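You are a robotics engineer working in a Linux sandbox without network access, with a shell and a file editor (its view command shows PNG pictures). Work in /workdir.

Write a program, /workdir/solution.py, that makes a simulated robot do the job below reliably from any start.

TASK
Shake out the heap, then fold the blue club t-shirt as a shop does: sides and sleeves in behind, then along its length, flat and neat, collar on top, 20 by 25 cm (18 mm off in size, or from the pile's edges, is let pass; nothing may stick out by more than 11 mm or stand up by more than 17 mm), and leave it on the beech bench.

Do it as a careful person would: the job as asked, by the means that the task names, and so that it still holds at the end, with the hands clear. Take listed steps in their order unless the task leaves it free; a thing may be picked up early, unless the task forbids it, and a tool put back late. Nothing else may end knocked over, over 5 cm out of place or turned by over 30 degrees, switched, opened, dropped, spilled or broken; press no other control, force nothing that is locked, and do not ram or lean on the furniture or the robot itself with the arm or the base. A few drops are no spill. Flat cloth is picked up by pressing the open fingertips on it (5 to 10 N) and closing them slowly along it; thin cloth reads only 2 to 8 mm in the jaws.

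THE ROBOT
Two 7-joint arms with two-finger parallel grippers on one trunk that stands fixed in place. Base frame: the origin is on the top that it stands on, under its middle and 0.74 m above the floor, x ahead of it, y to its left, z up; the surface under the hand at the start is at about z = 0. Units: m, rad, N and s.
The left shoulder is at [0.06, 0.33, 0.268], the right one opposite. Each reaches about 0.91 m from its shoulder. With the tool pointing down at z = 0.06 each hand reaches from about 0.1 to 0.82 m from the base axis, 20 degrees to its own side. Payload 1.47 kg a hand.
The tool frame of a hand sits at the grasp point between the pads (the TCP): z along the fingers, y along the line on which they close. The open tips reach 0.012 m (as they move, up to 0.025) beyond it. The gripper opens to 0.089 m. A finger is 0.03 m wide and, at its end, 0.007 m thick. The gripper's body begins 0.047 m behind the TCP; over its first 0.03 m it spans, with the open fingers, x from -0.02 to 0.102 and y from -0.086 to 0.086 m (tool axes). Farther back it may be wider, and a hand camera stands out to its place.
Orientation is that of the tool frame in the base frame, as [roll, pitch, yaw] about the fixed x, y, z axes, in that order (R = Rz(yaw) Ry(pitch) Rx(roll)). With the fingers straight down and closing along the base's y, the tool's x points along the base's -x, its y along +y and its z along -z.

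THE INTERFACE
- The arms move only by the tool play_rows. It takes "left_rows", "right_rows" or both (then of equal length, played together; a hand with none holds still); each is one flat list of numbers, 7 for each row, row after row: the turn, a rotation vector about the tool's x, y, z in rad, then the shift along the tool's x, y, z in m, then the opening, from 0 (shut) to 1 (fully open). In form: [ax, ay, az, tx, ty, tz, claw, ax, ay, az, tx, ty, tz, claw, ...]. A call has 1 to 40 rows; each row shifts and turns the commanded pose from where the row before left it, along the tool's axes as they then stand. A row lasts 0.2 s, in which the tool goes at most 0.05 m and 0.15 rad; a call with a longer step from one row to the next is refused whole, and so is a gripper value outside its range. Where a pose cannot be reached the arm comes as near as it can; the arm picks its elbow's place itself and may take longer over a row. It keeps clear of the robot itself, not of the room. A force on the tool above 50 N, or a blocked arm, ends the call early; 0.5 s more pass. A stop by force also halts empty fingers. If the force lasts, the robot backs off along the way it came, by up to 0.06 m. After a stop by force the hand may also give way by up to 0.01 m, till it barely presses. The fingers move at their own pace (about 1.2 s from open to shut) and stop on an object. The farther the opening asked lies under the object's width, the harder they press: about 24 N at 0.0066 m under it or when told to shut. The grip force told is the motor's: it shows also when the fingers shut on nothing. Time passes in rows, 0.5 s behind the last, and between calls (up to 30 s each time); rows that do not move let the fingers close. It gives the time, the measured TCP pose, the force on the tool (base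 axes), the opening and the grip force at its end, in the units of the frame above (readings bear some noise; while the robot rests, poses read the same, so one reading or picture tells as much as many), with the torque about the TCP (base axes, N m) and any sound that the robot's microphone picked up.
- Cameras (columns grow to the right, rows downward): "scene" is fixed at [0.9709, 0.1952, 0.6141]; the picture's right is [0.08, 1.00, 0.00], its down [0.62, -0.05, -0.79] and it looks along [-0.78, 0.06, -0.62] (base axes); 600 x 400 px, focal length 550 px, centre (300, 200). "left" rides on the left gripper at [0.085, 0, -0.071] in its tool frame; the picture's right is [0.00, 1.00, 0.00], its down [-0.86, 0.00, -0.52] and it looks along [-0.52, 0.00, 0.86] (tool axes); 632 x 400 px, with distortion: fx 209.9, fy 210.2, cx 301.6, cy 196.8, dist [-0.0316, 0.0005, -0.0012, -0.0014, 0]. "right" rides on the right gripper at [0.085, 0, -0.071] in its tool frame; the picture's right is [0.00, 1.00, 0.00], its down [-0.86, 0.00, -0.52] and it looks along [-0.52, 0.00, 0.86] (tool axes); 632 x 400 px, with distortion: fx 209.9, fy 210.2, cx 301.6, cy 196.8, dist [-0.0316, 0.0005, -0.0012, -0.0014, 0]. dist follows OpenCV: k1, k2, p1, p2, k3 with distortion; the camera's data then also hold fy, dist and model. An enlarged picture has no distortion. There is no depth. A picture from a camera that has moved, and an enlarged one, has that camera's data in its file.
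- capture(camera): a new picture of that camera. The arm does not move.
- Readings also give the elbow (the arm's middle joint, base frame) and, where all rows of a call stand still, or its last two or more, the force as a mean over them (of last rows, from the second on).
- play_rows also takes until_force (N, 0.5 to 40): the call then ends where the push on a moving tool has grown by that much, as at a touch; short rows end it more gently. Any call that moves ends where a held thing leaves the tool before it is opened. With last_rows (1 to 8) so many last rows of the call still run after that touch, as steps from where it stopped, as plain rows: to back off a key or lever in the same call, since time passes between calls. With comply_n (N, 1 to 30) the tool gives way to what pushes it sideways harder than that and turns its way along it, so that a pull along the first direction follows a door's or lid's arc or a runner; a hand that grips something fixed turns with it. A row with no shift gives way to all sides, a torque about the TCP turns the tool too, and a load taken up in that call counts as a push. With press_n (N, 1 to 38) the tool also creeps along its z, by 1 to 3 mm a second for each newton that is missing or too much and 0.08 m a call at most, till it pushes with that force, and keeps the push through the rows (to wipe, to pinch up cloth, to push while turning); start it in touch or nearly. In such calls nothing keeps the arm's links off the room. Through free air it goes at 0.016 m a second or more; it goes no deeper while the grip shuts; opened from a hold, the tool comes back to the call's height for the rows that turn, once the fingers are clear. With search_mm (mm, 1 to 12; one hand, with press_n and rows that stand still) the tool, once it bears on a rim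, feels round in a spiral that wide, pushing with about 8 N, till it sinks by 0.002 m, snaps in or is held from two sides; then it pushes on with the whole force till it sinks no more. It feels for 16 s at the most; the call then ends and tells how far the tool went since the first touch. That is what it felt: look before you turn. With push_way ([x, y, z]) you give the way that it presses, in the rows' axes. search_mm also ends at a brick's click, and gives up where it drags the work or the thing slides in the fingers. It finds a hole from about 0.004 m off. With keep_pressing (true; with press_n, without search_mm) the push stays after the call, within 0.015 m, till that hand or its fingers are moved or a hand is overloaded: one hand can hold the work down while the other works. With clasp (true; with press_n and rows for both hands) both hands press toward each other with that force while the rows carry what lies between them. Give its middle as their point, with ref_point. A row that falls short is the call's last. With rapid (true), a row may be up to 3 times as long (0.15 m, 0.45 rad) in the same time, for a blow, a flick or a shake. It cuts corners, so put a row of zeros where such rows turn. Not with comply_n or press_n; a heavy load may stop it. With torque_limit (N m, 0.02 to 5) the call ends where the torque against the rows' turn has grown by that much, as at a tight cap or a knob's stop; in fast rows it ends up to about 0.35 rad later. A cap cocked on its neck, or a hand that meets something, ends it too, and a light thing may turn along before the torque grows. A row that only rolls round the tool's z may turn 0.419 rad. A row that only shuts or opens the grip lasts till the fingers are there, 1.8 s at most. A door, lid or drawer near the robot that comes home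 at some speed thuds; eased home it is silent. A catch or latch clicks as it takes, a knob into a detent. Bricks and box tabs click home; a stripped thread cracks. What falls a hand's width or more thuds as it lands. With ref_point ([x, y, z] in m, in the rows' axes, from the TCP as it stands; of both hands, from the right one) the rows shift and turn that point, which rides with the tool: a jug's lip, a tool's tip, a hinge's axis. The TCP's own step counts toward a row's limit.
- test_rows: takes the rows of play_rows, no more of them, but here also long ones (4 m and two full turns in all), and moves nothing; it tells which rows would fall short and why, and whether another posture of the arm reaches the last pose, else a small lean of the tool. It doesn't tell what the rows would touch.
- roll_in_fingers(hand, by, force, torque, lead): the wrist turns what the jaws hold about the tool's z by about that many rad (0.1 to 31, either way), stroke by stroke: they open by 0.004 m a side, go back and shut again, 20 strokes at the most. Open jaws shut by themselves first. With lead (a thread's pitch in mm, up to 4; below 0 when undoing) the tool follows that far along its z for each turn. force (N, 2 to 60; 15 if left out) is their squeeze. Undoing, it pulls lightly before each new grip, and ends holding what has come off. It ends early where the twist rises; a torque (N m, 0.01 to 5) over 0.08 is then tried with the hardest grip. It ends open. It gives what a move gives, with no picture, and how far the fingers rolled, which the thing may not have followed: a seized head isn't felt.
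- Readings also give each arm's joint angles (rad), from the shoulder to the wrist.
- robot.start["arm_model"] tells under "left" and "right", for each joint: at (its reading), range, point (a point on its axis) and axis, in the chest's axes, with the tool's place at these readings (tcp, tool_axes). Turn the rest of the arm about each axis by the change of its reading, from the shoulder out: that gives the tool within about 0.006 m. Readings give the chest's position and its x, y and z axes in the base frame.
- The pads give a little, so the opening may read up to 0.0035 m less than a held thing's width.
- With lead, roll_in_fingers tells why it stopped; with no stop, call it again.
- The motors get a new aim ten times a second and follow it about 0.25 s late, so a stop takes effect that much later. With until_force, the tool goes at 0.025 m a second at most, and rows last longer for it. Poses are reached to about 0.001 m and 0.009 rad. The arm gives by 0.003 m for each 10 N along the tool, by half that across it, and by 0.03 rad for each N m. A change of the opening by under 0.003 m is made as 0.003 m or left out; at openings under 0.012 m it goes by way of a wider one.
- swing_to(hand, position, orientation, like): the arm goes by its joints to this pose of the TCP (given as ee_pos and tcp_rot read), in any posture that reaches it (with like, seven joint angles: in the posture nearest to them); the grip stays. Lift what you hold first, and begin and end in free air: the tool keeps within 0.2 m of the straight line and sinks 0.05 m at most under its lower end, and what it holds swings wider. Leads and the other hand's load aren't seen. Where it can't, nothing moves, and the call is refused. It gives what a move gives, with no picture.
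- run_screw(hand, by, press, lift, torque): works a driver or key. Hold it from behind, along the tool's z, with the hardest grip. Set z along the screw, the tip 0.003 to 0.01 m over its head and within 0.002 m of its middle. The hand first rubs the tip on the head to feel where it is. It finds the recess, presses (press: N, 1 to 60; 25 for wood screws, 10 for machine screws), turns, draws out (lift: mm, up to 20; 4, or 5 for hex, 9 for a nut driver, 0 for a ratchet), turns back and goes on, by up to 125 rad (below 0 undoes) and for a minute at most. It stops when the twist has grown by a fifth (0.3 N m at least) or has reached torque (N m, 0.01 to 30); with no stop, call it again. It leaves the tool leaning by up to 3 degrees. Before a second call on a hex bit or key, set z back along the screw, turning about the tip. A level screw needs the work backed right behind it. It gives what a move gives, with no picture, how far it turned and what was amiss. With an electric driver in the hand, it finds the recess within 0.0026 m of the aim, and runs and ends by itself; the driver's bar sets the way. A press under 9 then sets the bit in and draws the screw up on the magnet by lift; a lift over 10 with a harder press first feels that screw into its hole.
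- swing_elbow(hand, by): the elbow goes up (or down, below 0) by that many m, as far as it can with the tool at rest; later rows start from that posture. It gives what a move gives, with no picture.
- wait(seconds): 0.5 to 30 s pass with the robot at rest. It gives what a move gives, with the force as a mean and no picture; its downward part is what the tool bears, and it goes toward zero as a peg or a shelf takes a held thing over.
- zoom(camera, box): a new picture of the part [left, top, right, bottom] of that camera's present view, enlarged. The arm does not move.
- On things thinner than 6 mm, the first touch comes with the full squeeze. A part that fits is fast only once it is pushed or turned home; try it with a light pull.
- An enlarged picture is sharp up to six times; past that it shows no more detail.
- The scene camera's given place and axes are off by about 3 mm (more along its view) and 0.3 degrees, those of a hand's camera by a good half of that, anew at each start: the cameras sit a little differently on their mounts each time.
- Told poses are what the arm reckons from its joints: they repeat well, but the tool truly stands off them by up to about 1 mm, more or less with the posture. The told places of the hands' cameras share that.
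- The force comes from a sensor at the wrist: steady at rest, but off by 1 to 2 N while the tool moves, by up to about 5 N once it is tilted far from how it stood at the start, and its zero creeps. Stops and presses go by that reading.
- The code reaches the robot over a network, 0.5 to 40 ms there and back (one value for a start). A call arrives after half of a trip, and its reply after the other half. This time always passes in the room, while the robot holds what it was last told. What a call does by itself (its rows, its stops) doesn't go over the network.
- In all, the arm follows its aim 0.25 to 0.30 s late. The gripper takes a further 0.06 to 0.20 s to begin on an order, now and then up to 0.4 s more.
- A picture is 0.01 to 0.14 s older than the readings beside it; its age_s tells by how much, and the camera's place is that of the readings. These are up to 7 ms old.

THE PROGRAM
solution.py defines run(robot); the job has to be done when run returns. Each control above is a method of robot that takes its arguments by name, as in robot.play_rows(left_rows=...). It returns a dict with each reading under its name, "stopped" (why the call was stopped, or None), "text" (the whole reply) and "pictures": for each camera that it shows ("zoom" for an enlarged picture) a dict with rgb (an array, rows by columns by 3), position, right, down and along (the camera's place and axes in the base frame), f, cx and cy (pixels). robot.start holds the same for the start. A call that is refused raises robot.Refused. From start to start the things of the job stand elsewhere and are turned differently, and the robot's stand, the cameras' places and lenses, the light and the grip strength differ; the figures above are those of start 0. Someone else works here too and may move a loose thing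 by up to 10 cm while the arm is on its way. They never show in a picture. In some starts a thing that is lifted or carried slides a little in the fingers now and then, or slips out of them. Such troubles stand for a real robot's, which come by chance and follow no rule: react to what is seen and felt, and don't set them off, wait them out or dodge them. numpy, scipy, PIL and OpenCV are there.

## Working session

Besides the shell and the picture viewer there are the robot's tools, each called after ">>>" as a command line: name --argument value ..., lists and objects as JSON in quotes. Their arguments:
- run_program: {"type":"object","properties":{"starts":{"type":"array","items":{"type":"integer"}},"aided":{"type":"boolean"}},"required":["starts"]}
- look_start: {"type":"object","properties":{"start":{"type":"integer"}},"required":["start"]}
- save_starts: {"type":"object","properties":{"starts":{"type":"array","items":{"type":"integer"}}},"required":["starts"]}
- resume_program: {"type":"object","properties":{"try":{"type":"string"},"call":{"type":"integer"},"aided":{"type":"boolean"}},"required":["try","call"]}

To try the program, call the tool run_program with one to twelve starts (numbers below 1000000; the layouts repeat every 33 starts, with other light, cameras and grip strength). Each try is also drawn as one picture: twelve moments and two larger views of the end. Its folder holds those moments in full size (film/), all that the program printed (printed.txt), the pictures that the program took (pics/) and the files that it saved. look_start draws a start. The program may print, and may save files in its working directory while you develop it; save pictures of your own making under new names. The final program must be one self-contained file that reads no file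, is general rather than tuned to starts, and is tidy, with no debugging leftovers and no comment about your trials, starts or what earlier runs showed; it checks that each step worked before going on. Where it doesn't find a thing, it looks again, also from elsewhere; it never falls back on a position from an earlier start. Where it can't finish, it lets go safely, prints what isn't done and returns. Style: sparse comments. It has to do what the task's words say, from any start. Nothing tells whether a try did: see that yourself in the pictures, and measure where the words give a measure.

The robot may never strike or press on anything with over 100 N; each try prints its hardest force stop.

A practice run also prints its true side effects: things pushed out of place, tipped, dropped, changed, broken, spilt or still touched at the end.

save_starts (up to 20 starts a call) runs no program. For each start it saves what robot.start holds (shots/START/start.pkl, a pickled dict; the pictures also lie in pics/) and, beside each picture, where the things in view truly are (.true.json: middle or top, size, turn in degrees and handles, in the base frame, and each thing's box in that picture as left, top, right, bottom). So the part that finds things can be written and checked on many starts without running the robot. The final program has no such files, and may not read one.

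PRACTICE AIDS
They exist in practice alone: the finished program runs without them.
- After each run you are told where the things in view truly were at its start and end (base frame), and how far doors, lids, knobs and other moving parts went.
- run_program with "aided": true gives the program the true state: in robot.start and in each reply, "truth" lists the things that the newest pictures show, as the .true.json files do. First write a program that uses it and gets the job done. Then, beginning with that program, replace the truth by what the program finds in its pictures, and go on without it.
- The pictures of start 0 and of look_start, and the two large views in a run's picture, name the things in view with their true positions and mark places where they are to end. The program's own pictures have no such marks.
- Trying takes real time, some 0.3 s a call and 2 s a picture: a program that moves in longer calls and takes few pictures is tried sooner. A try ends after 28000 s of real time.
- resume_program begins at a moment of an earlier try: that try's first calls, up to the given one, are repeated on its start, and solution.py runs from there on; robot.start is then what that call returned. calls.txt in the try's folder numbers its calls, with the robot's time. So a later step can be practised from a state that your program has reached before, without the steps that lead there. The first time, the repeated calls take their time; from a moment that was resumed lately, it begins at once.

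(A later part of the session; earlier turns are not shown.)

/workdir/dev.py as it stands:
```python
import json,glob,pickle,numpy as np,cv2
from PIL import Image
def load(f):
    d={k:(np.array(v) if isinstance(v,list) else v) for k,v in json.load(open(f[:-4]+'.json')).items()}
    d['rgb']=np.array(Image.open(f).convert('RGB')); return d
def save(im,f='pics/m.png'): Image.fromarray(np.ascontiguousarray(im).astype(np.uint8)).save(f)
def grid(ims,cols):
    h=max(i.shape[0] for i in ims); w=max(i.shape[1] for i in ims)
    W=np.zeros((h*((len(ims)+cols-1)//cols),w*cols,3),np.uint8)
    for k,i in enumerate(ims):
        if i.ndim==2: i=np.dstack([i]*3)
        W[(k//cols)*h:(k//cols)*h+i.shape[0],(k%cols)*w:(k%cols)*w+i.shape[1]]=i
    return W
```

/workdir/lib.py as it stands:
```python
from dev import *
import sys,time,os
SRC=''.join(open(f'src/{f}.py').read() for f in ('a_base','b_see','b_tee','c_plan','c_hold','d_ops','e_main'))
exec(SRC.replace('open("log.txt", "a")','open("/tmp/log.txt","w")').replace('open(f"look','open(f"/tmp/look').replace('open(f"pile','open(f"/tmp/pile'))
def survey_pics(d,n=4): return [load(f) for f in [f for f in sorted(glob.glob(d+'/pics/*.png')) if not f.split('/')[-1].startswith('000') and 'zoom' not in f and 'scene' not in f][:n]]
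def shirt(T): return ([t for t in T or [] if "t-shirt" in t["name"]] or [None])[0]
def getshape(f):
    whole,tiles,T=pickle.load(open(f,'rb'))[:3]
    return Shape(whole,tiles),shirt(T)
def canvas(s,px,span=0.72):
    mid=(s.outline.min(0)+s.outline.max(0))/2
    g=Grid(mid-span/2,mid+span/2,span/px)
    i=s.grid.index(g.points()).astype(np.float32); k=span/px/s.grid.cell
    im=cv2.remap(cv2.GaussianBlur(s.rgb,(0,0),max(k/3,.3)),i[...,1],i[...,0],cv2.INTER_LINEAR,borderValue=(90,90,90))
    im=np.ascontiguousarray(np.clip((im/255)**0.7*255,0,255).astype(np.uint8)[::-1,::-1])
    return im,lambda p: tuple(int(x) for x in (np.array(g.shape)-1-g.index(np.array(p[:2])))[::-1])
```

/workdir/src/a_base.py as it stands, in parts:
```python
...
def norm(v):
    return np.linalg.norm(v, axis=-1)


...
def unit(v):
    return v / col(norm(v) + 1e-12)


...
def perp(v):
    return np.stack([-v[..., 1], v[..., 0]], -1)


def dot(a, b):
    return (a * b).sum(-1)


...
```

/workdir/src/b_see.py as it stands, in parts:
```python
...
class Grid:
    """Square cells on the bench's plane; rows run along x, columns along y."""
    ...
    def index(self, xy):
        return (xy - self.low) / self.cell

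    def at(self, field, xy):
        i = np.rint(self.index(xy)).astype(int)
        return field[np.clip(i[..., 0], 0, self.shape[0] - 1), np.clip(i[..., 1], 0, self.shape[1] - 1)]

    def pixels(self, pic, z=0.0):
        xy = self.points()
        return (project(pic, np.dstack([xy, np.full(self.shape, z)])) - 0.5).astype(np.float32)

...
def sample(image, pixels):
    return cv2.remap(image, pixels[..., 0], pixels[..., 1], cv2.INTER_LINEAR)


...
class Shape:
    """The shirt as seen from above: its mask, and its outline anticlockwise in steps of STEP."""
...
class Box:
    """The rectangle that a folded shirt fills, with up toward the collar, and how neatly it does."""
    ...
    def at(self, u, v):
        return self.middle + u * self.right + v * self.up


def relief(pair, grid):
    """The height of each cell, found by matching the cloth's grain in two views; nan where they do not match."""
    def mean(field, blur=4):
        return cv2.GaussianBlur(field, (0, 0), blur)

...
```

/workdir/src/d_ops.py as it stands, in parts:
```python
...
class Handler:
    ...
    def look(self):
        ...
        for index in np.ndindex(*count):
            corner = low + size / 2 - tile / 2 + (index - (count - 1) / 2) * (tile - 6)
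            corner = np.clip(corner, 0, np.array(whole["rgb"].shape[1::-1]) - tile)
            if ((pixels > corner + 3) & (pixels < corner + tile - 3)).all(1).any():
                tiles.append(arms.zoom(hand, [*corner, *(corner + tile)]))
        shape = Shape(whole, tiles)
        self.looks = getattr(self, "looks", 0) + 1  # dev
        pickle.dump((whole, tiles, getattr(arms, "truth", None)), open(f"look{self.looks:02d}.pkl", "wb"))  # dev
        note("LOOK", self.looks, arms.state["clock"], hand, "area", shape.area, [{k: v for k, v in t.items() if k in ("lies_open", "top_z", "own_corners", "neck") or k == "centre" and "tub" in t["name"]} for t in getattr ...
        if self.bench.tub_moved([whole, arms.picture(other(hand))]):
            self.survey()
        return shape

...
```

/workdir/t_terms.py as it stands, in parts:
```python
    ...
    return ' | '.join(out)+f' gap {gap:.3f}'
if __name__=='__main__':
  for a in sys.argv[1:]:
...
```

```bash
cd /workdir && cat > t_pile.py <<'E'
from lib import *
def show(f,px=330):
    whole,pair,up,T=pickle.load(open(f,'rb')); t=shirt(T)
    s=Shape(whole,pair,0.012); b=Box(s,up)
    g=Grid(b.middle-.165,b.middle+.165,.33/px)
    ims=[np.ascontiguousarray(np.clip((sample(p['rgb'],g.pixels(p,.012))/255)**.7*255,0,255).astype(np.uint8)[::-1,::-1]) for p in pair]
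    z=relief(pair,g)
    h=cv2.applyColorMap(np.clip(np.nan_to_num(z)/.06*255,0,255).astype(np.uint8),cv2.COLORMAP_TURBO)[::-1,::-1,::-1].copy(); h[~np.isfinite(z[::-1,::-1])]=0
    P=lambda p: tuple(int(x) for x in (np.array(g.shape)-1-g.index(np.array(p[:2])))[::-1])
    for im in (ims[0],h):
        cv2.polylines(im,[np.array([P(p) for p in t['corners']])],True,(255,255,0),1)
        cv2.polylines(im,[np.array([P(b.at(u*b.size[0]/2,v*b.size[1]/2)) for u,v in ((1,1),(1,-1),(-1,-1),(-1,1))])],True,(255,0,255),1)
        for p,c in zip(t['own_corners']+[t['neck']],[(255,0,0),(255,0,0),(0,255,0),(0,255,0),(255,255,0)]): cv2.circle(im,P(p),3,c,1)
    cv2.putText(ims[0],f[5:].replace('start','')+' z%.3f'%t['top_z'],(2,11),0,.4,(255,255,255),1)
    return [ims[0],ims[1],h]
if __name__=='__main__':
    ims=[]
    for a in sys.argv[1:]:
        r,s,k=a.split(':'); ims+=show(f'runs/{r}_start{s}/pile{int(k):02d}.pkl')
    save(grid(ims,6))
E
python t_pile.py 025:46:1 025:46:4 025:54:1 025:54:4 025:44:1 025:44:4 025:52:1 025:52:4 025:37:1 025:43:1; grep INSPECT runs/025_start46/log.txt | tail -1
```

```text
[5107] INSPECT 4 820.9 left [(0.031, [0.23, 0.213], [[0.53, 0.057, 0.012], [0.311, 0.126, 0.012], [0.258, -0.08, 0.004], [0.481, -0.128, 0.007]], [[0.274, -0.021, 0.008], [0.305, 0.086, 0.01], [0.444, 0.053, 0.018], [0.376, -0.029, 0.015]], [0.302, 0.035, 0.006])]
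```

View /workdir/pics/m.png

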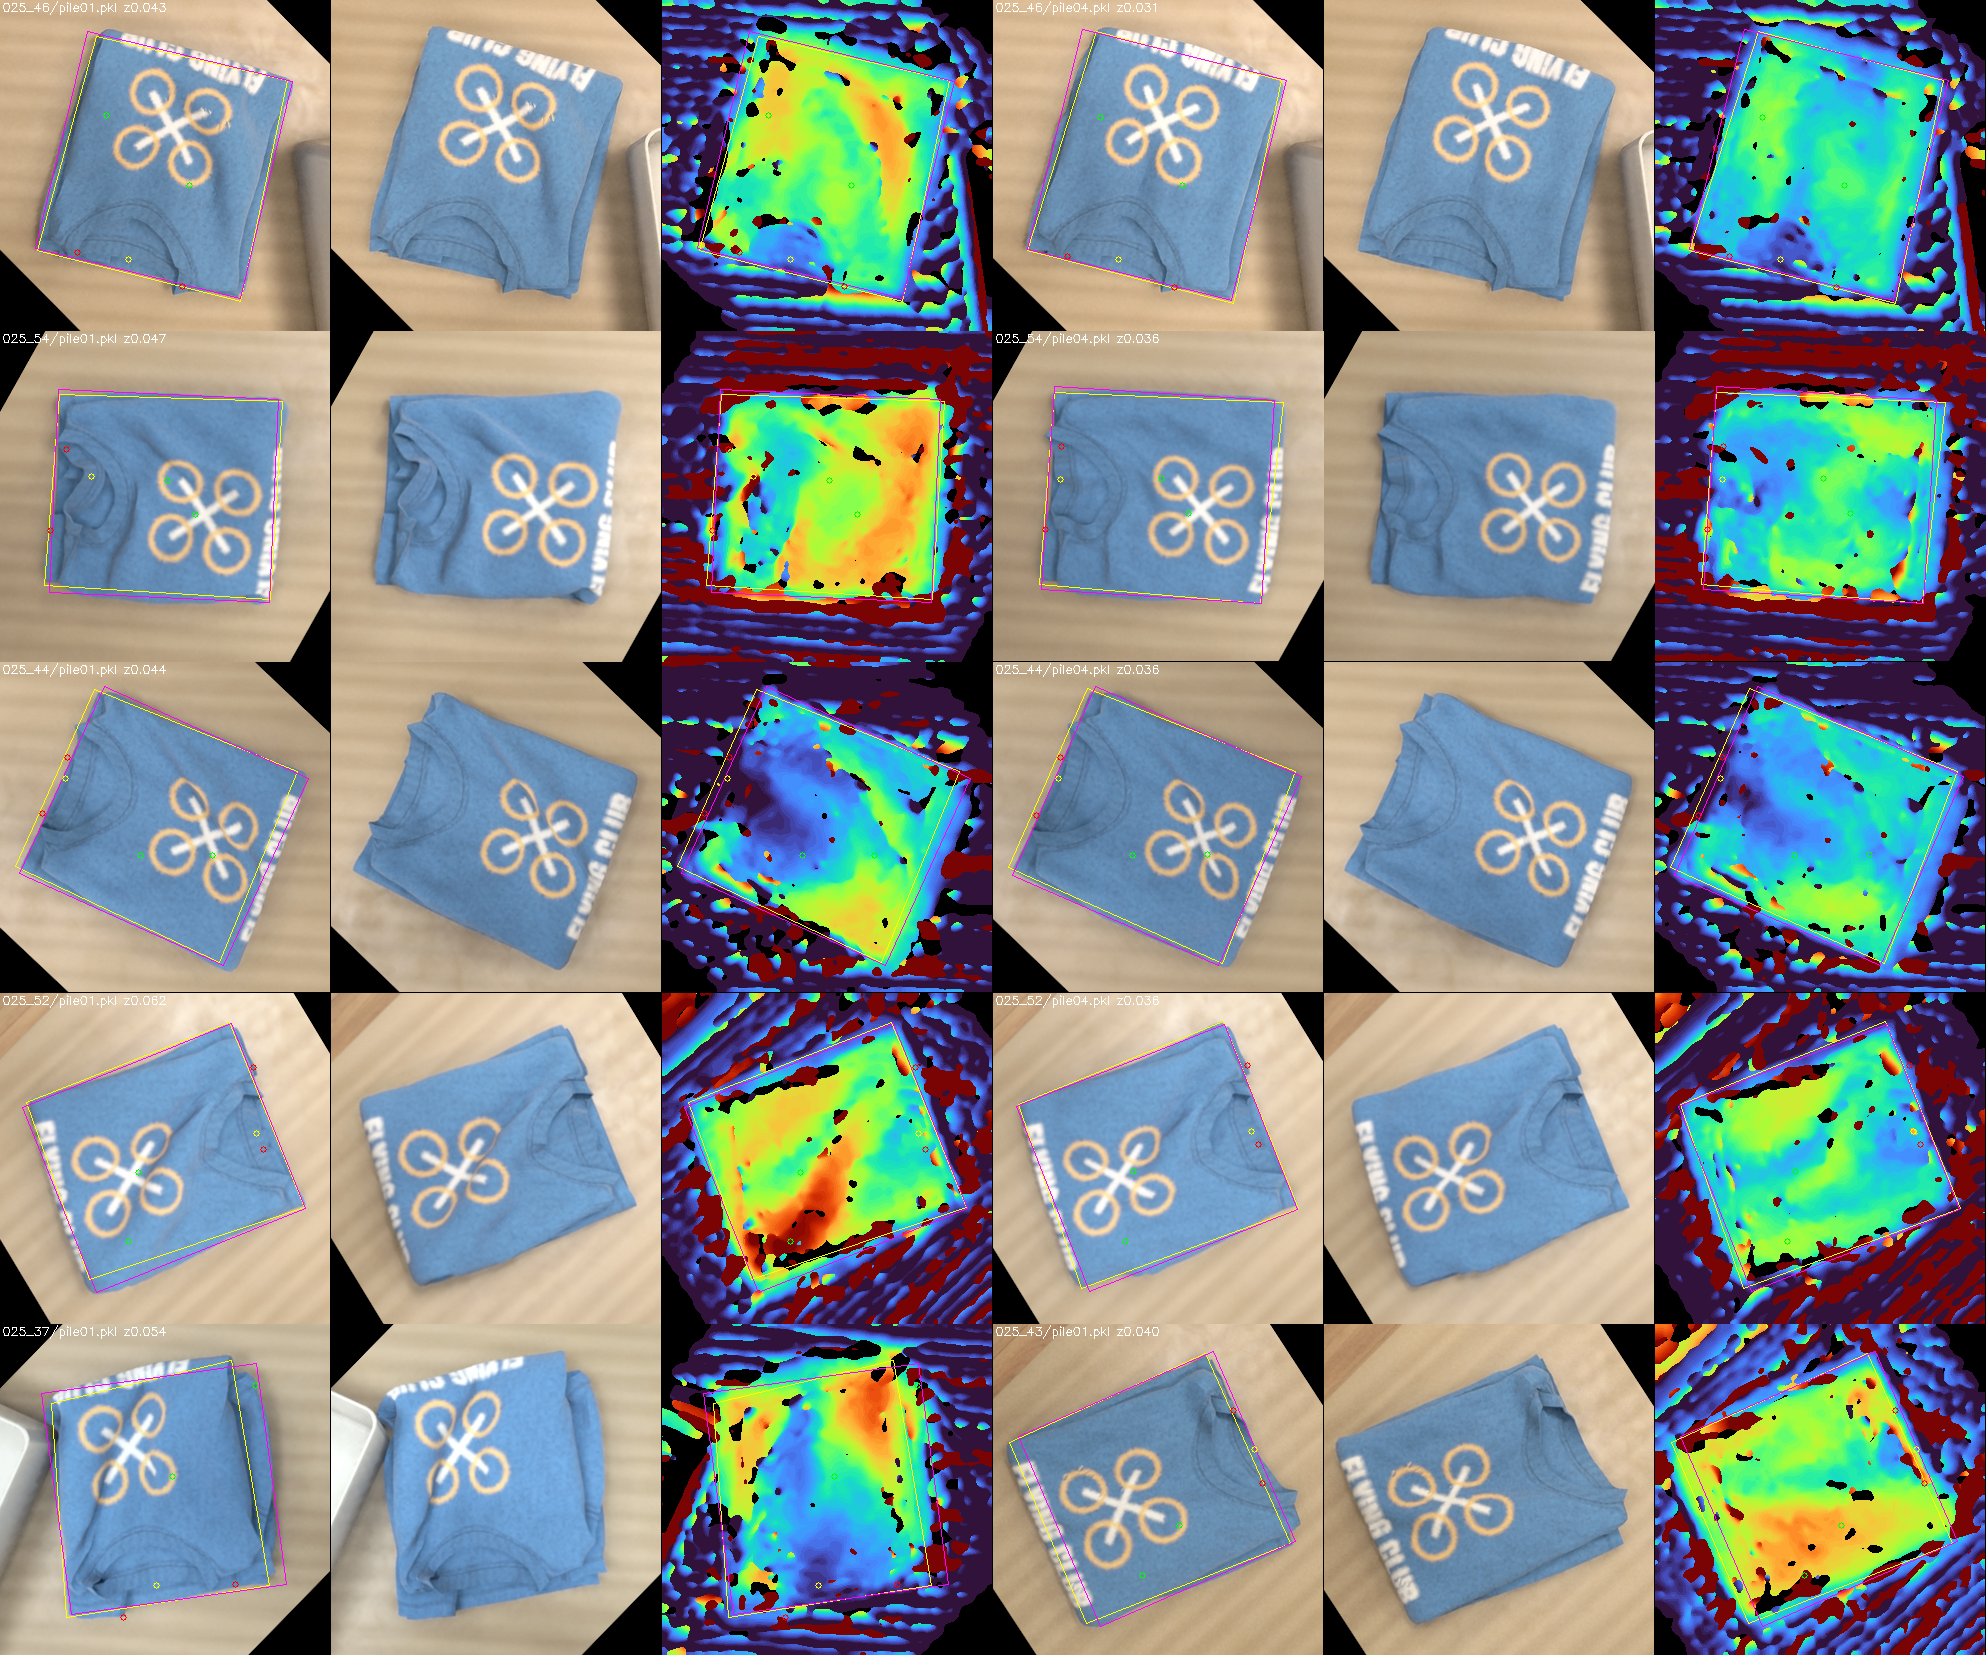

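```bash
cd /workdir && cat > t_len.py <<'E'
from lib import *
def lens(t):
    c=np.array(t['corners']); hem=np.array(t['own_corners'])[:2]; neck=np.array(t['neck'])
    d=norm(c[:,:2]-neck[:2]); o=np.argsort(d); near,far=c[o[:2]],c[o[2:]]
    up=unit(perp(far[0,:2]-far[1,:2])); up*=np.sign(dot(up,neck[:2]-far[0,:2])); f=far[:,:2].mean(0)
    L=lambda p:np.round(dot(p[...,:2]-f,up),3)
    return f"corners {L(near)} hem {L(hem)} neck {L(neck)} S/2 {(L(hem).mean()+L(neck))/2:.3f} width {norm(far[0,:2]-far[1,:2]):.3f} {norm(near[0,:2]-near[1,:2]):.3f} foldz {far[:,2]} top {t['top_z']}"
if __name__=='__main__':
  for f in sorted(sum((glob.glob('runs/%s*/pile*.pkl'%a) for a in sys.argv[1:]),[])):
    P=pickle.load(open(f,'rb')); t=shirt(P[-1]); print(f[5:],lens(t))
E
python t_len.py 01 02; python - <<'E'
import pickle
print(pickle.load(open('/workdir/runs/025_start46/pile04.pkl','rb'))[-1])
E
for r in 016 017 018 019 020 021 022 023; do echo $r; ls runs/${r}_start1 | tr '\n' ' '; done; cat src/e5.py
```

```text
025_start37/pile01.pkl corners [0.212 0.228] hem [0.219 0.225] neck 0.201 S/2 0.212 width 0.185 0.206 foldz [0.02  0.023] top 0.054
025_start37/pile02.pkl corners [0.21  0.232] hem [0.222 0.225] neck 0.203 S/2 0.213 width 0.184 0.206 foldz [0.009 0.017] top 0.044
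025_start37/pile03.pkl corners [0.221 0.233] hem [0.225 0.233] neck 0.208 S/2 0.218 width 0.172 0.207 foldz [0.013 0.014] top 0.042
025_start37/pile04.pkl corners [0.224 0.213] hem [0.208 0.23 ] neck 0.201 S/2 0.210 width 0.193 0.207 foldz [0.012 0.007] top 0.04
025_start43/pile01.pkl corners [0.219 0.215] hem [0.219 0.217] neck 0.223 S/2 0.221 width 0.197 0.208 foldz [0.012 0.013] top 0.04
025_start44/pile01.pkl corners [0.219 0.225] hem [0.22  0.218] neck 0.212 S/2 0.215 width 0.206 0.194 foldz [0.02  0.024] top 0.044
025_start44/pile02.pkl corners [0.222 0.231] hem [0.224 0.222] neck 0.217 S/2 0.220 width 0.207 0.195 foldz [0.016 0.016] top 0.038
025_start44/pile03.pkl corners [0.223 0.232] hem [0.225 0.223] neck 0.218 S/2 0.221 width 0.206 0.195 foldz [0.015 0.015] top 0.037
025_start44/pile04.pkl corners [0.224 0.234] hem [0.226 0.225] neck 0.219 S/2 0.222 width 0.205 0.196 foldz [0.013 0.014] top 0.036
025_start46/pile01.pkl corners [0.222 0.226] hem [0.224 0.215] neck 0.21 S/2 0.215 width 0.196 0.209 foldz [0.009 0.016] top 0.043
025_start46/pile02.pkl corners [0.224 0.228] hem [0.225 0.217] neck 0.212 S/2 0.216 width 0.197 0.209 foldz [0.005 0.015] top 0.035
025_start46/pile03.pkl corners [0.229 0.228] hem [0.227 0.224] neck 0.215 S/2 0.220 width 0.191 0.213 foldz [0.012 0.008] top 0.032
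025_start46/pile04.pkl corners [0.229 0.228] hem [0.227 0.225] neck 0.215 S/2 0.221 width 0.191 0.213 foldz [0.012 0.007] top 0.031
025_start52/pile01.pkl corners [0.227 0.218] hem [0.226 0.208] neck 0.206 S/2 0.211 width 0.188 0.200 foldz [0.032 0.006] top 0.062
025_start52/pile02.pkl corners [0.232 0.22 ] hem [0.229 0.214] neck 0.21 S/2 0.216 width 0.193 0.201 foldz [0.015 0.005] top 0.036
025_start52/pile03.pkl corners [0.232 0.221] hem [0.229 0.214] neck 0.212 S/2 0.217 width 0.193 0.201 foldz [0.013 0.005] top 0.036
025_start52/pile04.pkl corners [0.231 0.221] hem [0.229 0.214] neck 0.212 S/2 0.217 width 0.194 0.201 foldz [0.012 0.005] top 0.036
025_start54/pile01.pkl corners [0.223 0.226] hem [0.224 0.213] neck 0.186 S/2 0.202 width 0.198 0.192 foldz [0.025 0.008] top 0.047
025_start54/pile02.pkl corners [0.228 0.22 ] hem [0.221 0.215] neck 0.208 S/2 0.213 width 0.203 0.193 foldz [0.007 0.012] top 0.038
025_start54/pile03.pkl corners [0.229 0.223] hem [0.223 0.216] neck 0.213 S/2 0.216 width 0.201 0.192 foldz [0.017 0.011] top 0.035
025_start54/pile04.pkl corners [0.229 0.222] hem [0.222 0.216] neck 0.213 S/2 0.216 width 0.202 0.193 foldz [0.017 0.011] top 0.036
[{'name': 'beech bench', 'top': [0.248, 0.235, 0.0], 'size': [1.28, 0.85], 'yaw': -90.0}, {'name': 'blue club t-shirt', 'centre': [0.406, -0.005, 0.011], 'corners': [[0.53, 0.057, 0.012], [0.311, 0.126, 0.012], [0.258, -0.08, 0.004], [0.481, -0.128, 0.007]], 'top_z': 0.031, 'own_corners': [[0.274, -0.021, 0.008], [0.305, 0.086, 0.01], [0.444, 0.053, 0.018], [0.376, -0.029, 0.015]], 'lies_open': 0.28, 'neck': [0.302, 0.035, 0.006]}, {'name': 'propeller stand', 'centre': [0.313, -0.76, 0.011], 'size': [0.044, 0.17, 0.022], 'yaw': 90.0, 'tilt': 0, 'foot_top_z': [0.0, 0.022]}, {'name': 'mid plate', 'centre': [0.161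, -0.768, 0.027], 'size': [0.058, 0.138, 0.029], 'yaw': 0.0, 'tilt': 0, 'foot_top_z': [0.012, 0.041]}, {'name': 'shirt tub', 'centre': [0.284, -0.268, 0.043], 'size': [0.3, 0.23, 0.085], 'yaw': 8.0, 'tilt': 0, 'foot_top_z': [0.0, 0.085]}, {'name': 'plate rest', 'centre': [0.123, -0.765, 0.006], 'size': [0.1, 0.144, 0.012], 'yaw': 90.0, 'tilt': 0, 'foot_top_z': [0.0, 0.012]}, {'name': 'top plate', 'centre': [0.076, -0.765, 0.015], 'size': [0.044, 0.132, 0.005], 'yaw': 0.0, 'tilt': 0, 'foot_top_z': [0.012, 0.017]}]
016
calls.txt film film.png log.txt printed.txt solution.py 017
calls.txt film film.png log.txt look01.pkl pics printed.txt solution.py 018
calls.txt film film.png log.txt pics printed.txt solution.py 019
calls.txt film film.png log.txt look01.pkl pics printed.txt solution.py 020
calls.txt film film.png log.txt printed.txt solution.py 021
calls.txt film film.png log.txt look01.pkl look02.pkl pics printed.txt solution.py stereo_pile.pkl stereo_strip.pkl 022
calls.txt film film.png log.txt look01.pkl pics printed.txt solution.py stereo_pat.pkl 023
calls.txt film film.png log.txt look01.pkl pics printed.txt solution.py stereo_pat.pkl 
def truth_of(w):
    T = w.arms.truth
    T = T["things"] if isinstance(T, dict) else T
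    return [t for t in T if "t-shirt" in t["name"]][0]


def assign(a, b):
    c1, c2 = pair_strain(a.xy, b.xy, 0.72), pair_strain(b.xy, a.xy, 0.72)
    return (c1, {"left": a, "right": b}) if c1 <= c2 else (c2, {"left": b, "right": a})


def single(w, ranked):
    for score, c in ranked[:4]:
        g = corner_grip(c[1], c[2], 0.02)
        for hand in sorted(HANDS, key=lambda h: arm_strain(h, g.xy, 0.68) + 0.1 * norm(g.xy - SHOULDER[h])):
            if arm_strain(hand, g.xy, 0.72) < 0.04 and w.trail(hand, g):
                return True
    return False


def curtain(w, grips, span=None, drop=None, side=0, tee=None):
    d = norm(grips["left"].xy - grips["right"].xy)
    span = span or min(d + 0.02, 0.52)
    drop = drop or float(np.interp(span, (0.3, 0.5), (0.42, 0.28)))
    a = span / 2
    if span > 0.42 and tee is None:
        outline = [(a + .02, 0), (-a - .02, 0), (0, 0), (a / 2, 0), (-a / 2, 0), (a * .7, drop * .5), (-a * .7, drop * .5), (.08, drop), (-.08, drop)]
        sleeves = []
        pairs = [(1, [((a, 0), (0, drop))]), (1, [((-a, 0), (0, drop))])]
    else:
        outline = [(x, y) for x in (-0.15, 0, 0.15) for y in (0, drop / 2, drop - 0.02)]
        sleeves = [(x, y) for x in (-0.24, 0.24) for y in ([tee] if tee else [0.15, 0.3])]
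        pairs = [(0.3, [((x, 0), (x, drop - 0.08))]) for x in (a, -a)] + [(0.3, [((a, drop - .03), (-a, drop - .03))])]
    return w.spread(grips, span, drop, outline, sleeves, pairs, side)


def run(robot):
    w = Worker(robot)
    seed = int(abs(robot.start["pictures"]["scene"]["position"][0]) * 1e4)
    w.closing = [(1,), (0.2, 0.4, 0.6, 0.8, 1, 1.15, 1.3)][seed % 2]
    mode, top = (seed // 2) % 2, (seed // 4) % 2
    note("variant closing", seed % 2, "edge", mode, "top", top)
    w.survey()
    stage, ops = "heap", 0
    for it in range(9):
        try:
            s = w.look()
            t = truth_of(w)
            note("TRUTH", t["lies_open"], t["own_corners"], t["neck"], stage)
            if ops >= 6 or w.arms.state["clock"] > 165:
                break
            C = np.array(t["own_corners"])[:, :2]
            cs = s.corners()
            easy = lambda p: min(arm_strain(h, p, 0.68) for h in HANDS) + over(0.05, w.bench.air(p))
            done = False
            if stage == "heap":
                done = single(w, sorted([(-norm(c[1] - s.middle) - 0.03 * c[3] + 2 * easy(c[1]), c) for c in cs], key=lambda x: x[0]))
                stage = "cone" if done else stage
            elif stage in ("cone", "cone2"):
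                a, b = max(((a, b) for a in cs for b in cs), key=lambda p: norm(p[0][1] - p[1][1]))
                here = w.last_release
                if norm(a[1] - here) > norm(b[1] - here):
                    a, b = b, a
                note("cone length", norm(a[1] - b[1]))
                if norm(a[1] - b[1]) > 0.47 or stage == "cone2":
                    cost, grips = assign(corner_grip(a[1], a[2]), corner_grip(b[1], b[2]))
                    done = cost < 0.04 and curtain(w, grips)
                    stage = "curtain" if done else stage
                if not done:
                    done = single(w, [(0, b), (0, a)])
                    stage = "cone2"
            else:
                if stage == "hem":
                    neck = np.array(t["neck"][:2])
                    up = unit(neck - C[:2].mean(0))
                    if top:
                        g = [corner_grip(p, unit(unit(p - neck) + 0.6 * up)) for p in C[2:]]
                        span = 0.47
                    else:
                        g = []
                        for p in C[2:]:
                            ref = C[:2].mean(0) + perp(up) * np.sign(dot(perp(up), p - neck)) * 0.135
                            near = s.outline[np.abs(dot(s.outline - ref, perp(up))) < 0.004]
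                            g.append(edge_grip(near[np.argmax(near @ up)], up))
                        span = 0.27
                    cost, grips = assign(*g)
                    note("top cost", cost)
                    done = cost < 0.04 and curtain(w, grips, span, 0.42, tee=0.09)
                    stage = "top" if done else stage
                if not done and norm(C[0] - C[1]) > 0.15 and s.depth(C[:2]).max() < 0.02:
                    g = []
                    for p, q in ((C[0], C[1]), (C[1], C[0])):
                        c = min(cs, key=lambda c: norm(c[1] - p))
                        out = perp(unit(q - p))
                        out = out * np.sign(dot(out, p - s.middle))
                        if mode and t["lies_open"] > 0.6:
                            g.append(edge_grip(p + 0.018 * unit(q - p), out))
                        else:
                            g.append(corner_grip(p, c[2] if norm(c[1] - p) < 0.03 else unit(p - s.middle)))
                    cost, grips = assign(*g)
                    note("hem cost", cost)
                    done = cost < 0.04 and curtain(w, grips, 0.30, 0.43, tee=0.33)
                    stage = "hem" if done else stage
                if not done:
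                    ends = [min(cs, key=lambda c: norm(c[1] - p)) for p in w.held]
                    n = perp(unit(w.held[0] - w.held[1]))
                    deep = sorted(cs, key=lambda c: -abs(dot(c[1] - w.held[0], n)) - 0.03 * c[3])
                    options = []
                    for rank, c in enumerate(deep[:3]):
                        for e in ends + deep[:3]:
                            d = norm(e[1] - c[1])
                            if d > 0.18:
                                cost, grips = assign(corner_grip(c[1], c[2]), corner_grip(e[1], e[2]))
                                options.append((3 * cost + 0.05 * rank + 0.3 * abs(d - 0.32), cost, grips))
                    for _, cost, grips in sorted(options, key=lambda o: o[0])[:3]:
                        if cost < 0.04 and curtain(w, grips):
                            done, stage = True, "curtain"
                            break
                if not done:
                    done = single(w, sorted([(-norm(c[1] - s.middle) + 2 * easy(c[1]), c) for c in cs], key=lambda x: x[0]))
                    stage = "cone2"
            if done:
                ops += 1
                w.last_release = min((w.arms.pose(h) for h in HANDS), key=lambda p: p[2])[:2]
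            else:
                note("nothing feasible")
                break
        except Trouble as e:
            note("TROUBLE", str(e))
            w.recover()
```

```bash
cd /workdir && python - <<'E'
from t_len import *
for f in sorted(glob.glob('runs/01[6-9]*/*.pkl')+glob.glob('runs/02[0-3]*/*.pkl')+glob.glob('runs/015*/look*.pkl')+glob.glob('runs/012*/look*.pkl')):
    try:
        P=pickle.load(open(f,'rb')); T=P[-1] if 'stereo' in f else P[2]; T=T['things'] if isinstance(T,dict) else T; t=shirt(T)
    except Exception as e: continue
    if t and .22<t['lies_open']<.33 and norm(np.diff(np.array(t['corners'])[:3,:2],axis=0)).min()>.16 and norm(np.diff(np.array(t['corners'])[:3,:2],axis=0)).max()<.27: print(f[5:],lens(t))
E
grep -n "def run" -A60 runs/021_start1/solution.py | tail -75; grep -n "def run" -A40 runs/023_start1/solution.py | tail -45
```

```text
012_start4/look10.pkl corners [0.208 0.216] hem [0.204 0.19 ] neck 0.236 S/2 0.216 width 0.192 0.230 foldz [0.012 0.014] top 0.044
012_start9/look11.pkl corners [0.217 0.166] hem [0.223 0.225] neck 0.219 S/2 0.222 width 0.196 0.266 foldz [0.013 0.014] top 0.048
015_start1/look09.pkl corners [0.233 0.223] hem [0.224 0.224] neck 0.2 S/2 0.212 width 0.202 0.223 foldz [0.021 0.019] top 0.039
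015_start1/look10.pkl corners [0.164 0.074] hem [0.104 0.   ] neck 0.12 S/2 0.086 width 0.318 0.240 foldz [0.012 0.002] top 0.052
015_start10/look16.pkl corners [0.228 0.222] hem [0.233 0.218] neck 0.21 S/2 0.218 width 0.202 0.225 foldz [0.019 0.019] top 0.042
015_start11/look27.pkl corners [0.234 0.222] hem [0.231 0.23 ] neck 0.199 S/2 0.215 width 0.202 0.214 foldz [0.016 0.005] top 0.052
015_start2/look18.pkl corners [0.227 0.215] hem [0.213 0.218] neck 0.168 S/2 0.192 width 0.203 0.196 foldz [0.01  0.016] top 0.052
015_start28/look08.pkl corners [0.222 0.226] hem [0.235 0.223] neck 0.169 S/2 0.199 width 0.199 0.209 foldz [0.015 0.019] top 0.043
015_start3/look10.pkl corners [0.235 0.216] hem [0.213 0.226] neck 0.15 S/2 0.185 width 0.203 0.199 foldz [0.012 0.011] top 0.053
015_start4/look11.pkl corners [0.225 0.232] hem [0.228 0.225] neck 0.206 S/2 0.216 width 0.192 0.203 foldz [0.015 0.02 ] top 0.043
015_start4/look20.pkl corners [0.213 0.235] hem [0.231 0.213] neck 0.201 S/2 0.212 width 0.198 0.190 foldz [0.011 0.01 ] top 0.045
021_start1/look02.pkl corners [0.244 0.236] hem [0.236 0.236] neck 0.21 S/2 0.223 width 0.203 0.206 foldz [0.023 0.023] top 0.039
021_start1/stereo_pile.pkl corners [0.244 0.236] hem [0.236 0.236] neck 0.21 S/2 0.223 width 0.203 0.206 foldz [0.023 0.023] top 0.039
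022_start1/look01.pkl corners [0.248 0.24 ] hem [0.24 0.24] neck 0.211 S/2 0.225 width 0.201 0.206 foldz [0.015 0.017] top 0.031
022_start1/stereo_pat.pkl corners [0.248 0.24 ] hem [0.24 0.24] neck 0.211 S/2 0.225 width 0.201 0.206 foldz [0.015 0.017] top 0.031
023_start1/look01.pkl corners [0.248 0.241] hem [0.24  0.241] neck 0.214 S/2 0.227 width 0.199 0.206 foldz [0.015 0.015] top 0.031
023_start1/stereo_pat.pkl corners [0.248 0.241] hem [0.24  0.241] neck 0.214 S/2 0.227 width 0.199 0.206 foldz [0.015 0.015] top 0.031
1509:def run(robot):
1510-    H = Handler(robot); H.bench = Stub()
1511-    second(H, 0.0)
1512-    shape = H.look()
1513-    stereo_pair(H, np.array([0.55, -0.08]), "right", "strip")
1514-    half(H, shape)
1515-    pile(H, "pile")
1530:def run(robot):
1531-    H = Handler(robot); H.bench = Stub()
1532-    H.spot = np.array([0.43, -0.08])
1533-    up = way(0.07); c = np.array([0.551, -0.068])
1534-    pat2(H, "right", [c - a * up + b * perp(up) for a, b in ((0.06, 0.05), (0.06, -0.05), (0.014, -0.062), (0.014, 0), (0.014, 0.062))], 0.07, 0.5)
1535-    pile(H, "pat")
```

```bash
cd /workdir && python - <<'E'
from t_len import *
import re
for d in sorted(glob.glob('runs/025*'))+['runs/021_start1']:
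    for f in sorted(glob.glob(d+'/look*.pkl')):
        T=pickle.load(open(f,'rb'))[2]; T=T['things'] if isinstance(T,dict) else T; t=shirt(T)
        if not t: continue
        hem=np.array(t['own_corners'])[:2,:2]; n=np.array(t['neck'][:2])
        if .47<t['lies_open']<.56 and norm(hem[0]-hem[1])<.12: print(f[5:],'hem-neck %.3f'%norm(hem.mean(0)-n),'top',t['top_z'],'open',t['lies_open'])
E
grep -n "^def half" -A42 runs/021_start1/solution.py; grep -A22 "try half" runs/025_start46/log.txt | cut -c1-330 | head -40
```

```text
025_start33/look09.pkl hem-neck 0.468 top 0.029 open 0.52
025_start33/look10.pkl hem-neck 0.462 top 0.029 open 0.52
025_start37/look09.pkl hem-neck 0.466 top 0.035 open 0.52
025_start43/look08.pkl hem-neck 0.470 top 0.038 open 0.51
025_start44/look08.pkl hem-neck 0.474 top 0.027 open 0.52
025_start44/look09.pkl hem-neck 0.470 top 0.026 open 0.52
025_start46/look16.pkl hem-neck 0.470 top 0.033 open 0.52
025_start52/look08.pkl hem-neck 0.470 top 0.032 open 0.52
025_start52/look11.pkl hem-neck 0.470 top 0.029 open 0.5
025_start54/look09.pkl hem-neck 0.475 top 0.028 open 0.51
025_start54/look14.pkl hem-neck 0.468 top 0.037 open 0.5
025_start54/look17.pkl hem-neck 0.463 top 0.037 open 0.5
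021_start1/look01.pkl hem-neck 0.472 top 0.028 open 0.53
1085:def half_fold(shape, up):
1086-    """The fold along the length, if the side folds have left a neat strip."""
1087-    box = Box(shape, up)
1088-    own = box.outline
1089-    note("STRIP", box.size, box.proud, box.filled, [np.round([own[m, 0].min(), own[m, 0].max()], 3).tolist() for m in (np.abs(own[:, 1] - v) < 0.02 for v in (-0.2, -0.1, 0, 0.1, 0.19)) if m.any()])  # dev
1090-    if abs(box.size[0] - WIDTH) > 0.03 or box.size[1] < 0.44 or max(box.proud[0], box.proud[2]) > 0.025:
1091-        return None
1092-    top = own[own[:, 1] > box.size[1] / 2 - 0.06]
1093-    sides = own[np.abs(own[:, 1] - box.size[1] / 2 + 0.055) < 0.015, 0]
1094-    edges = [box.at(u, top[np.argsort(np.abs(top[:, 0] - u))[:5], 1].max()) for u in (sides.min() + 0.02, sides.max() - 0.02)]
1095-    return HalfFold(edges, box.at(0, -box.size[1] / 2), box.at(0, top[:, 1].max()), -box.up)
1096-
1097-
1098-PRESS = 7
1099-EMPTY = 0.0007       # jaws narrower than this hold nothing
1100-# Poses of the left hand from which the bench is viewed; the right hand mirrors them.
1101-SURVEYS = np.array([[pose((0.3, 0.15), 0.48, 0, (0.28, 0), 1), pose((0.42, 0.27), 0.48, 0, (0.45, 0), 1),
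1102-                     pose((0.28, 0.59), 0.46, 0.5, (0.1, 0.15), 1)],
1103-                    [pose((0.36, 0.42), 0.48, 0.3, (0.4, 0.2), 1), pose((0.32, 0.2), 0.48, 0, (0, 0), 1),
1104-                     pose((0.45, 0.15), 0.42, -0.4, (0.5, -0.2), 1)]])
1105-
1106-
1107-def resting(hand, turn=0.25):
1108-    return pose(SHOULDER[hand] + 0.36 * way(turn * SIDE[hand]), 0.33, turn * SIDE[hand], claw=1)
1109-
1110-
1111-def hovers(poses):
1112-    """Poses in free air over those given, drawn apart if they are close."""
1113-    line = poses["left"][:2] - poses["right"][:2] if len(poses) == 2 else np.zeros(2)
1114-    found = {}
1115-    for hand, p in poses.items():
1116-        xy, z = p[:2] + SIDE[hand] * unit(line) * over(0.34, norm(line)) / 2, max(p[2], CLEAR_Z)
1117-        out = unit(xy - SHOULDER[hand])
1118-        found[hand] = pose(xy, z, p[3], p[4:6] + out * dot(airborne(hand, xy, z)[4:6] - p[4:6], out), p[6])
1119-    return found
1120-
1121-
1122-def part(ways, index):
1123-    return {h: w[index] for h, w in ways.items()}
1124-
1125-
1126-class Handler:
1127-    """Looks at the shirt, picks it up and puts it down."""
--
1463:def half(H, shape, nip=0.03, lip=0.004, low=0.03, extra=0.0, push=0.06, shut=0.0, inset=0.025):
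1464-    arms = H.arms
1465-    box = Box(shape, np.array([1.0, 0]))
1466-    note("STRIP", box.size, box.proud, box.filled)
1467-    own, toward = box.outline, -box.up
1468-    top = own[own[:, 1] > box.size[1] / 2 - 0.06]
1469-    sides = own[np.abs(own[:, 1] - box.size[1] / 2 + 0.055) < 0.015, 0]
1470-    edges = [box.at(u, top[np.argsort(np.abs(top[:, 0] - u))[:5], 1].max()) for u in (sides.min() + inset, sides.max() - inset)]
1471-    edges = dict(zip(HANDS, sorted(edges, key=lambda e: -e[1])))
1472-    hem, collar = box.at(0, -box.size[1] / 2), box.at(0, top[:, 1].max())
1473-    yaw = {h: heading(SIDE[h] * perp(box.up)) for h in HANDS}
1474-    def at(h, t, z, claw):
1475-        xy = edges[h] + t * toward
1476-        lean = airborne(h, xy, z)[4:6]
1477-        ridge = way(yaw[h])
1478-        return pose(xy, z, yaw[h], lean if z > 0.08 else ridge * dot(lean, ridge), claw)
1479-    grips = {h: Grip(edges[h] + (lip + nip / 2) * toward, perp(toward), nip / 2 * toward, claw=nip / 0.089) for h in HANDS}
1480-    H.go({h: pose(edges[h] + 0.02 * toward + SIDE[h] * 0.06 * perp(box.up), 0.16, yaw[h], airborne(h, edges[h], 0.16)[4:6], nip / 0.089) for h in HANDS})
1481-    pinch2(H, {h: at(h, lip + nip / 2, 0.008, nip / 0.089) for h in HANDS}, grips, shut)
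1482-    t0 = lip + nip
1483-    mid = (edges["left"] + edges["right"]) / 2
1484-    slide = 0.11
1485-    end = dot(hem - mid, toward) - slide - dot(mid + t0 * toward - collar, toward) + extra
1486-    upper = 0.2
1487-    arms.move({h: [at(h, t, z, shut) for t, z in ((t0, 0.1), (t0, 0.23), (end - upper, upper))] for h in HANDS}, 0.025)
1488-    offsets = [d for d in (hem_offset(arms.picture(h), hem - slide * toward, toward) for h in HANDS) if d is not None]
1489-    end += np.mean(offsets or [0])
1490-    note("EXP end", end, offsets, hem - slide * toward + np.mean(offsets or [0]) * toward)
1491-    arms.move({h: [at(h, t, z, shut) for t, z in ((end - 0.45 * upper, 0.55 * upper + low / 2), (end - 0.03, low + 0.03), (end, low))] for h in HANDS}, 0.025)
1492-    watch = mid + (end - 0.09) * toward
1493-    snap(arms, watch, (105, 70)); [arms.picture(h) for h in HANDS]
1494-    arms.move({h: [at(h, end + 0.006, low, 0.18)] for h in HANDS}, 0.03)
1495-    snap(arms, watch, (105, 70)); [arms.picture(h) for h in HANDS]
1496-    arms.move({h: [at(h, end + push / 2, low - 0.004, 0.18)] for h in HANDS}, 0.015)
1497-    snap(arms, watch, (105, 70)); [arms.picture(h) for h in HANDS]
1498-    arms.move({h: [at(h, end + push, low - 0.008, 0.18), lifted(at(h, end + push, 0.12, 0.18)) + np.r_[SIDE[h] * 0.03 * perp(box.up), np.zeros(5)]] for h in HANDS}, 0.02)
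1499-    snap(arms, watch, (105, 70)); [arms.picture(h) for h in HANDS]
1500-    H.spot = watch
1501-
1502-
1503-def pile(H, tag):
1504-    shape = H.look()
1505-    box = Box(shape, np.array([-1.0, 0]))
[4736]   try half 0.018 [0.644, 0.01, 0.008, 1.348, 0.0, 0.0, 0.337] [0.282, 0.093, 0.023, 1.348, 0.0, 0.0, 0.0] [0.601, -0.136, 0.008, -1.794, 0.0, 0.0, 0.337] [0.238, -0.054, 0.023, -1.794, 0.0, 0.0, 0.0]
[4740]    swing 730.3 l [0.715, 0.081, 0.16, 1.349, 0.136, -0.052, 1.0] [0.4, 0.7, -0.0, 1.1, 0.0, 1.1, 1.7] 
[4745]    swing 733.3 r [0.53, -0.207, 0.16, -1.796, -0.002, 0.0, 1.0] [0.2, 0.1, 0.0, 2.1, -0.0, 1.0, 2.1] 
[4747]    play 734.9 1 {} l [0.715, 0.081, 0.16] 0.03 [0.4, -0.3, 0.4] [0.4, 0.7, -0.0, 1.1, 0.0, 1.1, 1.7] 0.28 r [0.53, -0.207, 0.16] 0.03 [0.0, 0.5, -0.2] [0.2, 0.1, 0.0, 2.1, 0.0, 1.0, 2.1] 0.14 
[4755]    play 736.6 5 {} l [0.643, 0.011, 0.008] 0.03 [-0.2, 0.2, 0.5] [0.5, 0.9, -0.0, 1.3, 0.0, 1.0, 1.8] 0.29 r [0.6, -0.135, 0.008] 0.03 [0.3, 0.4, -0.4] [0.3, 0.6, 0.0, 1.8, -0.0, 0.7, 2.2] 0.26 
[4779]    play 738.6 7 {'press_n': 7} l [0.631, 0.013, 0.005] 0.004 [0.6, -1.0, 5.6] [0.5, 0.9, -0.0, 1.4, 0.0, 0.9, 1.8] 0.28 r [0.588, -0.132, 0.004] 0.004 [-0.3, 0.2, 6.6] [0.3, 0.6, 0.0, 1.9, -0.0, 0.7, 2.2] 0.25 
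[4825]    play 742.4 15 {} l [0.529, 0.036, 0.197] 0.003 [0.0, -0.5, 0.2] [0.6, 0.3, -0.0, 1.7, 0.0, 1.2, 1.9] 0.17 r [0.486, -0.111, 0.196] 0.002 [-0.1, 0.6, -0.4] [0.4, 0.0, 0.1, 2.0, 0.0, 1.1, 2.3] 0.12 
[4828]   hem -0.005 [-0.108, 0.1]
[4830]   hem -0.004 [-0.118, 0.103]
[4859]    play 745.4 12 {} l [0.343, 0.085, 0.03] 0.003 [0.0, -0.5, 0.5] [0.6, 0.0, 0.1, 2.6, -0.0, 0.5, 2.0] 0.11 r [0.295, -0.061, 0.03] 0.002 [0.1, 0.7, -0.4] [0.6, -0.0, 0.3, 2.7, 0.0, 0.5, 2.7] 0.09 
[4873]    play 746.9 1 {} l [0.336, 0.086, 0.029] 0.016 [-0.4, -0.2, 0.5] [0.7, 0.0, 0.1, 2.6, -0.0, 0.5, 2.1] 0.1 r [0.289, -0.06, 0.03] 0.016 [0.0, 0.6, -0.4] [0.6, -0.0, 0.3, 2.7, 0.0, 0.5, 2.7] 0.09 
[4886]    play 749.2 8 {} l [0.353, 0.17, 0.16] 0.016 [0.1, -0.1, 0.1] [0.6, -0.4, -0.0, 2.6, -0.0, 1.0, 1.8] 0.0 r [0.166, -0.119, 0.16] 0.016 [-0.3, 0.2, -0.4] [0.7, -0.4, 0.4, 2.5, 0.1, 1.4, 2.8] -0.02 
[4886] DID half 749.2
[4890]    swing 752.0 l [0.409, 0.419, 0.33, 0.248, 0.003, 0.003, 0.18] [-0.2, -0.4, -0.0, 2.1, -0.0, 1.5, 0.0] 
[4895]    swing 755.9 r [0.362, -0.021, 0.51, 0.798, 0.173, 0.18, 0.18] [0.8, -0.2, -0.0, 1.4, -0.0, 1.7, 0.0] 
[4897]    play 757.6 1 {} l [0.409, 0.419, 0.33] 0.089 [0.1, -0.4, 0.0] [-0.2, -0.4, -0.0, 2.1, -0.0, 1.5, 0.0] -0.0 r [0.362, -0.021, 0.51] 0.089 [-0.1, 0.5, -0.6] [0.8, -0.2, -0.0, 1.4, -0.0, 1.7, 0.0] 0.06 
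[4902] LOOK 17 757.6 right area 0.046 [{}, {'top_z': 0.043, 'own_corners': [[0.273, -0.022, 0.008], [0.307, 0.083, 0.012], [0.444, 0.054, 0.021], [0.374, -0.029, 0.015]], 'lies_open': 0.28, 'neck': [0.3, 0.032, 0.008]}, {'top_z': 0.09, 'own_corners': [[0.285, 0.669, 0.001], [0.367, 0.575, 0.01], [0.304, 0.612, 0.09], [0.189, 0.7
[4904]   tub check 0.1855571 0.17067695 [0.002, 0.034]
[4908]    swing 761.0 r [0.284, -0.612, 0.331, -0.899, -0.0, -0.0, 1.0] [-0.9, -0.4, -0.0, 2.1, -0.0, 1.5, 0.0] 
[4910]    swing 762.5 l [0.403, 0.07, 0.3, -0.792, 0.212, -0.212, 1.0] [0.3, -0.4, 0.3, 2.3, 0.2, 1.0, -0.3] 
[4915]    play 763.7 3 {} l [0.319, -0.015, 0.3] 0.089 [0.9, 0.1, 0.5] [0.4, -0.5, 0.5, 2.3, 0.2, 1.0, -0.0] -0.04 
[4918] INSPECT 1 763.7 left [(0.043, [0.222, 0.209], [[0.523, 0.064, 0.009], [0.309, 0.123, 0.002], [0.258, -0.08, 0.004], [0.479, -0.127, 0.016]], [[0.273, -0.022, 0.008], [0.307, 0.083, 0.012], [0.444, 0.054, 0.021], [0.374, -0.029, 0.015]], [0.3, 0.032, 0.008])]
[4919] PILE size [0.21, 0.223] proud [0.003, 0.008, 0.003, 0.009] filled 0.981 collar [0.005, -0.009] height 0.027 0.05 known 0.961
```

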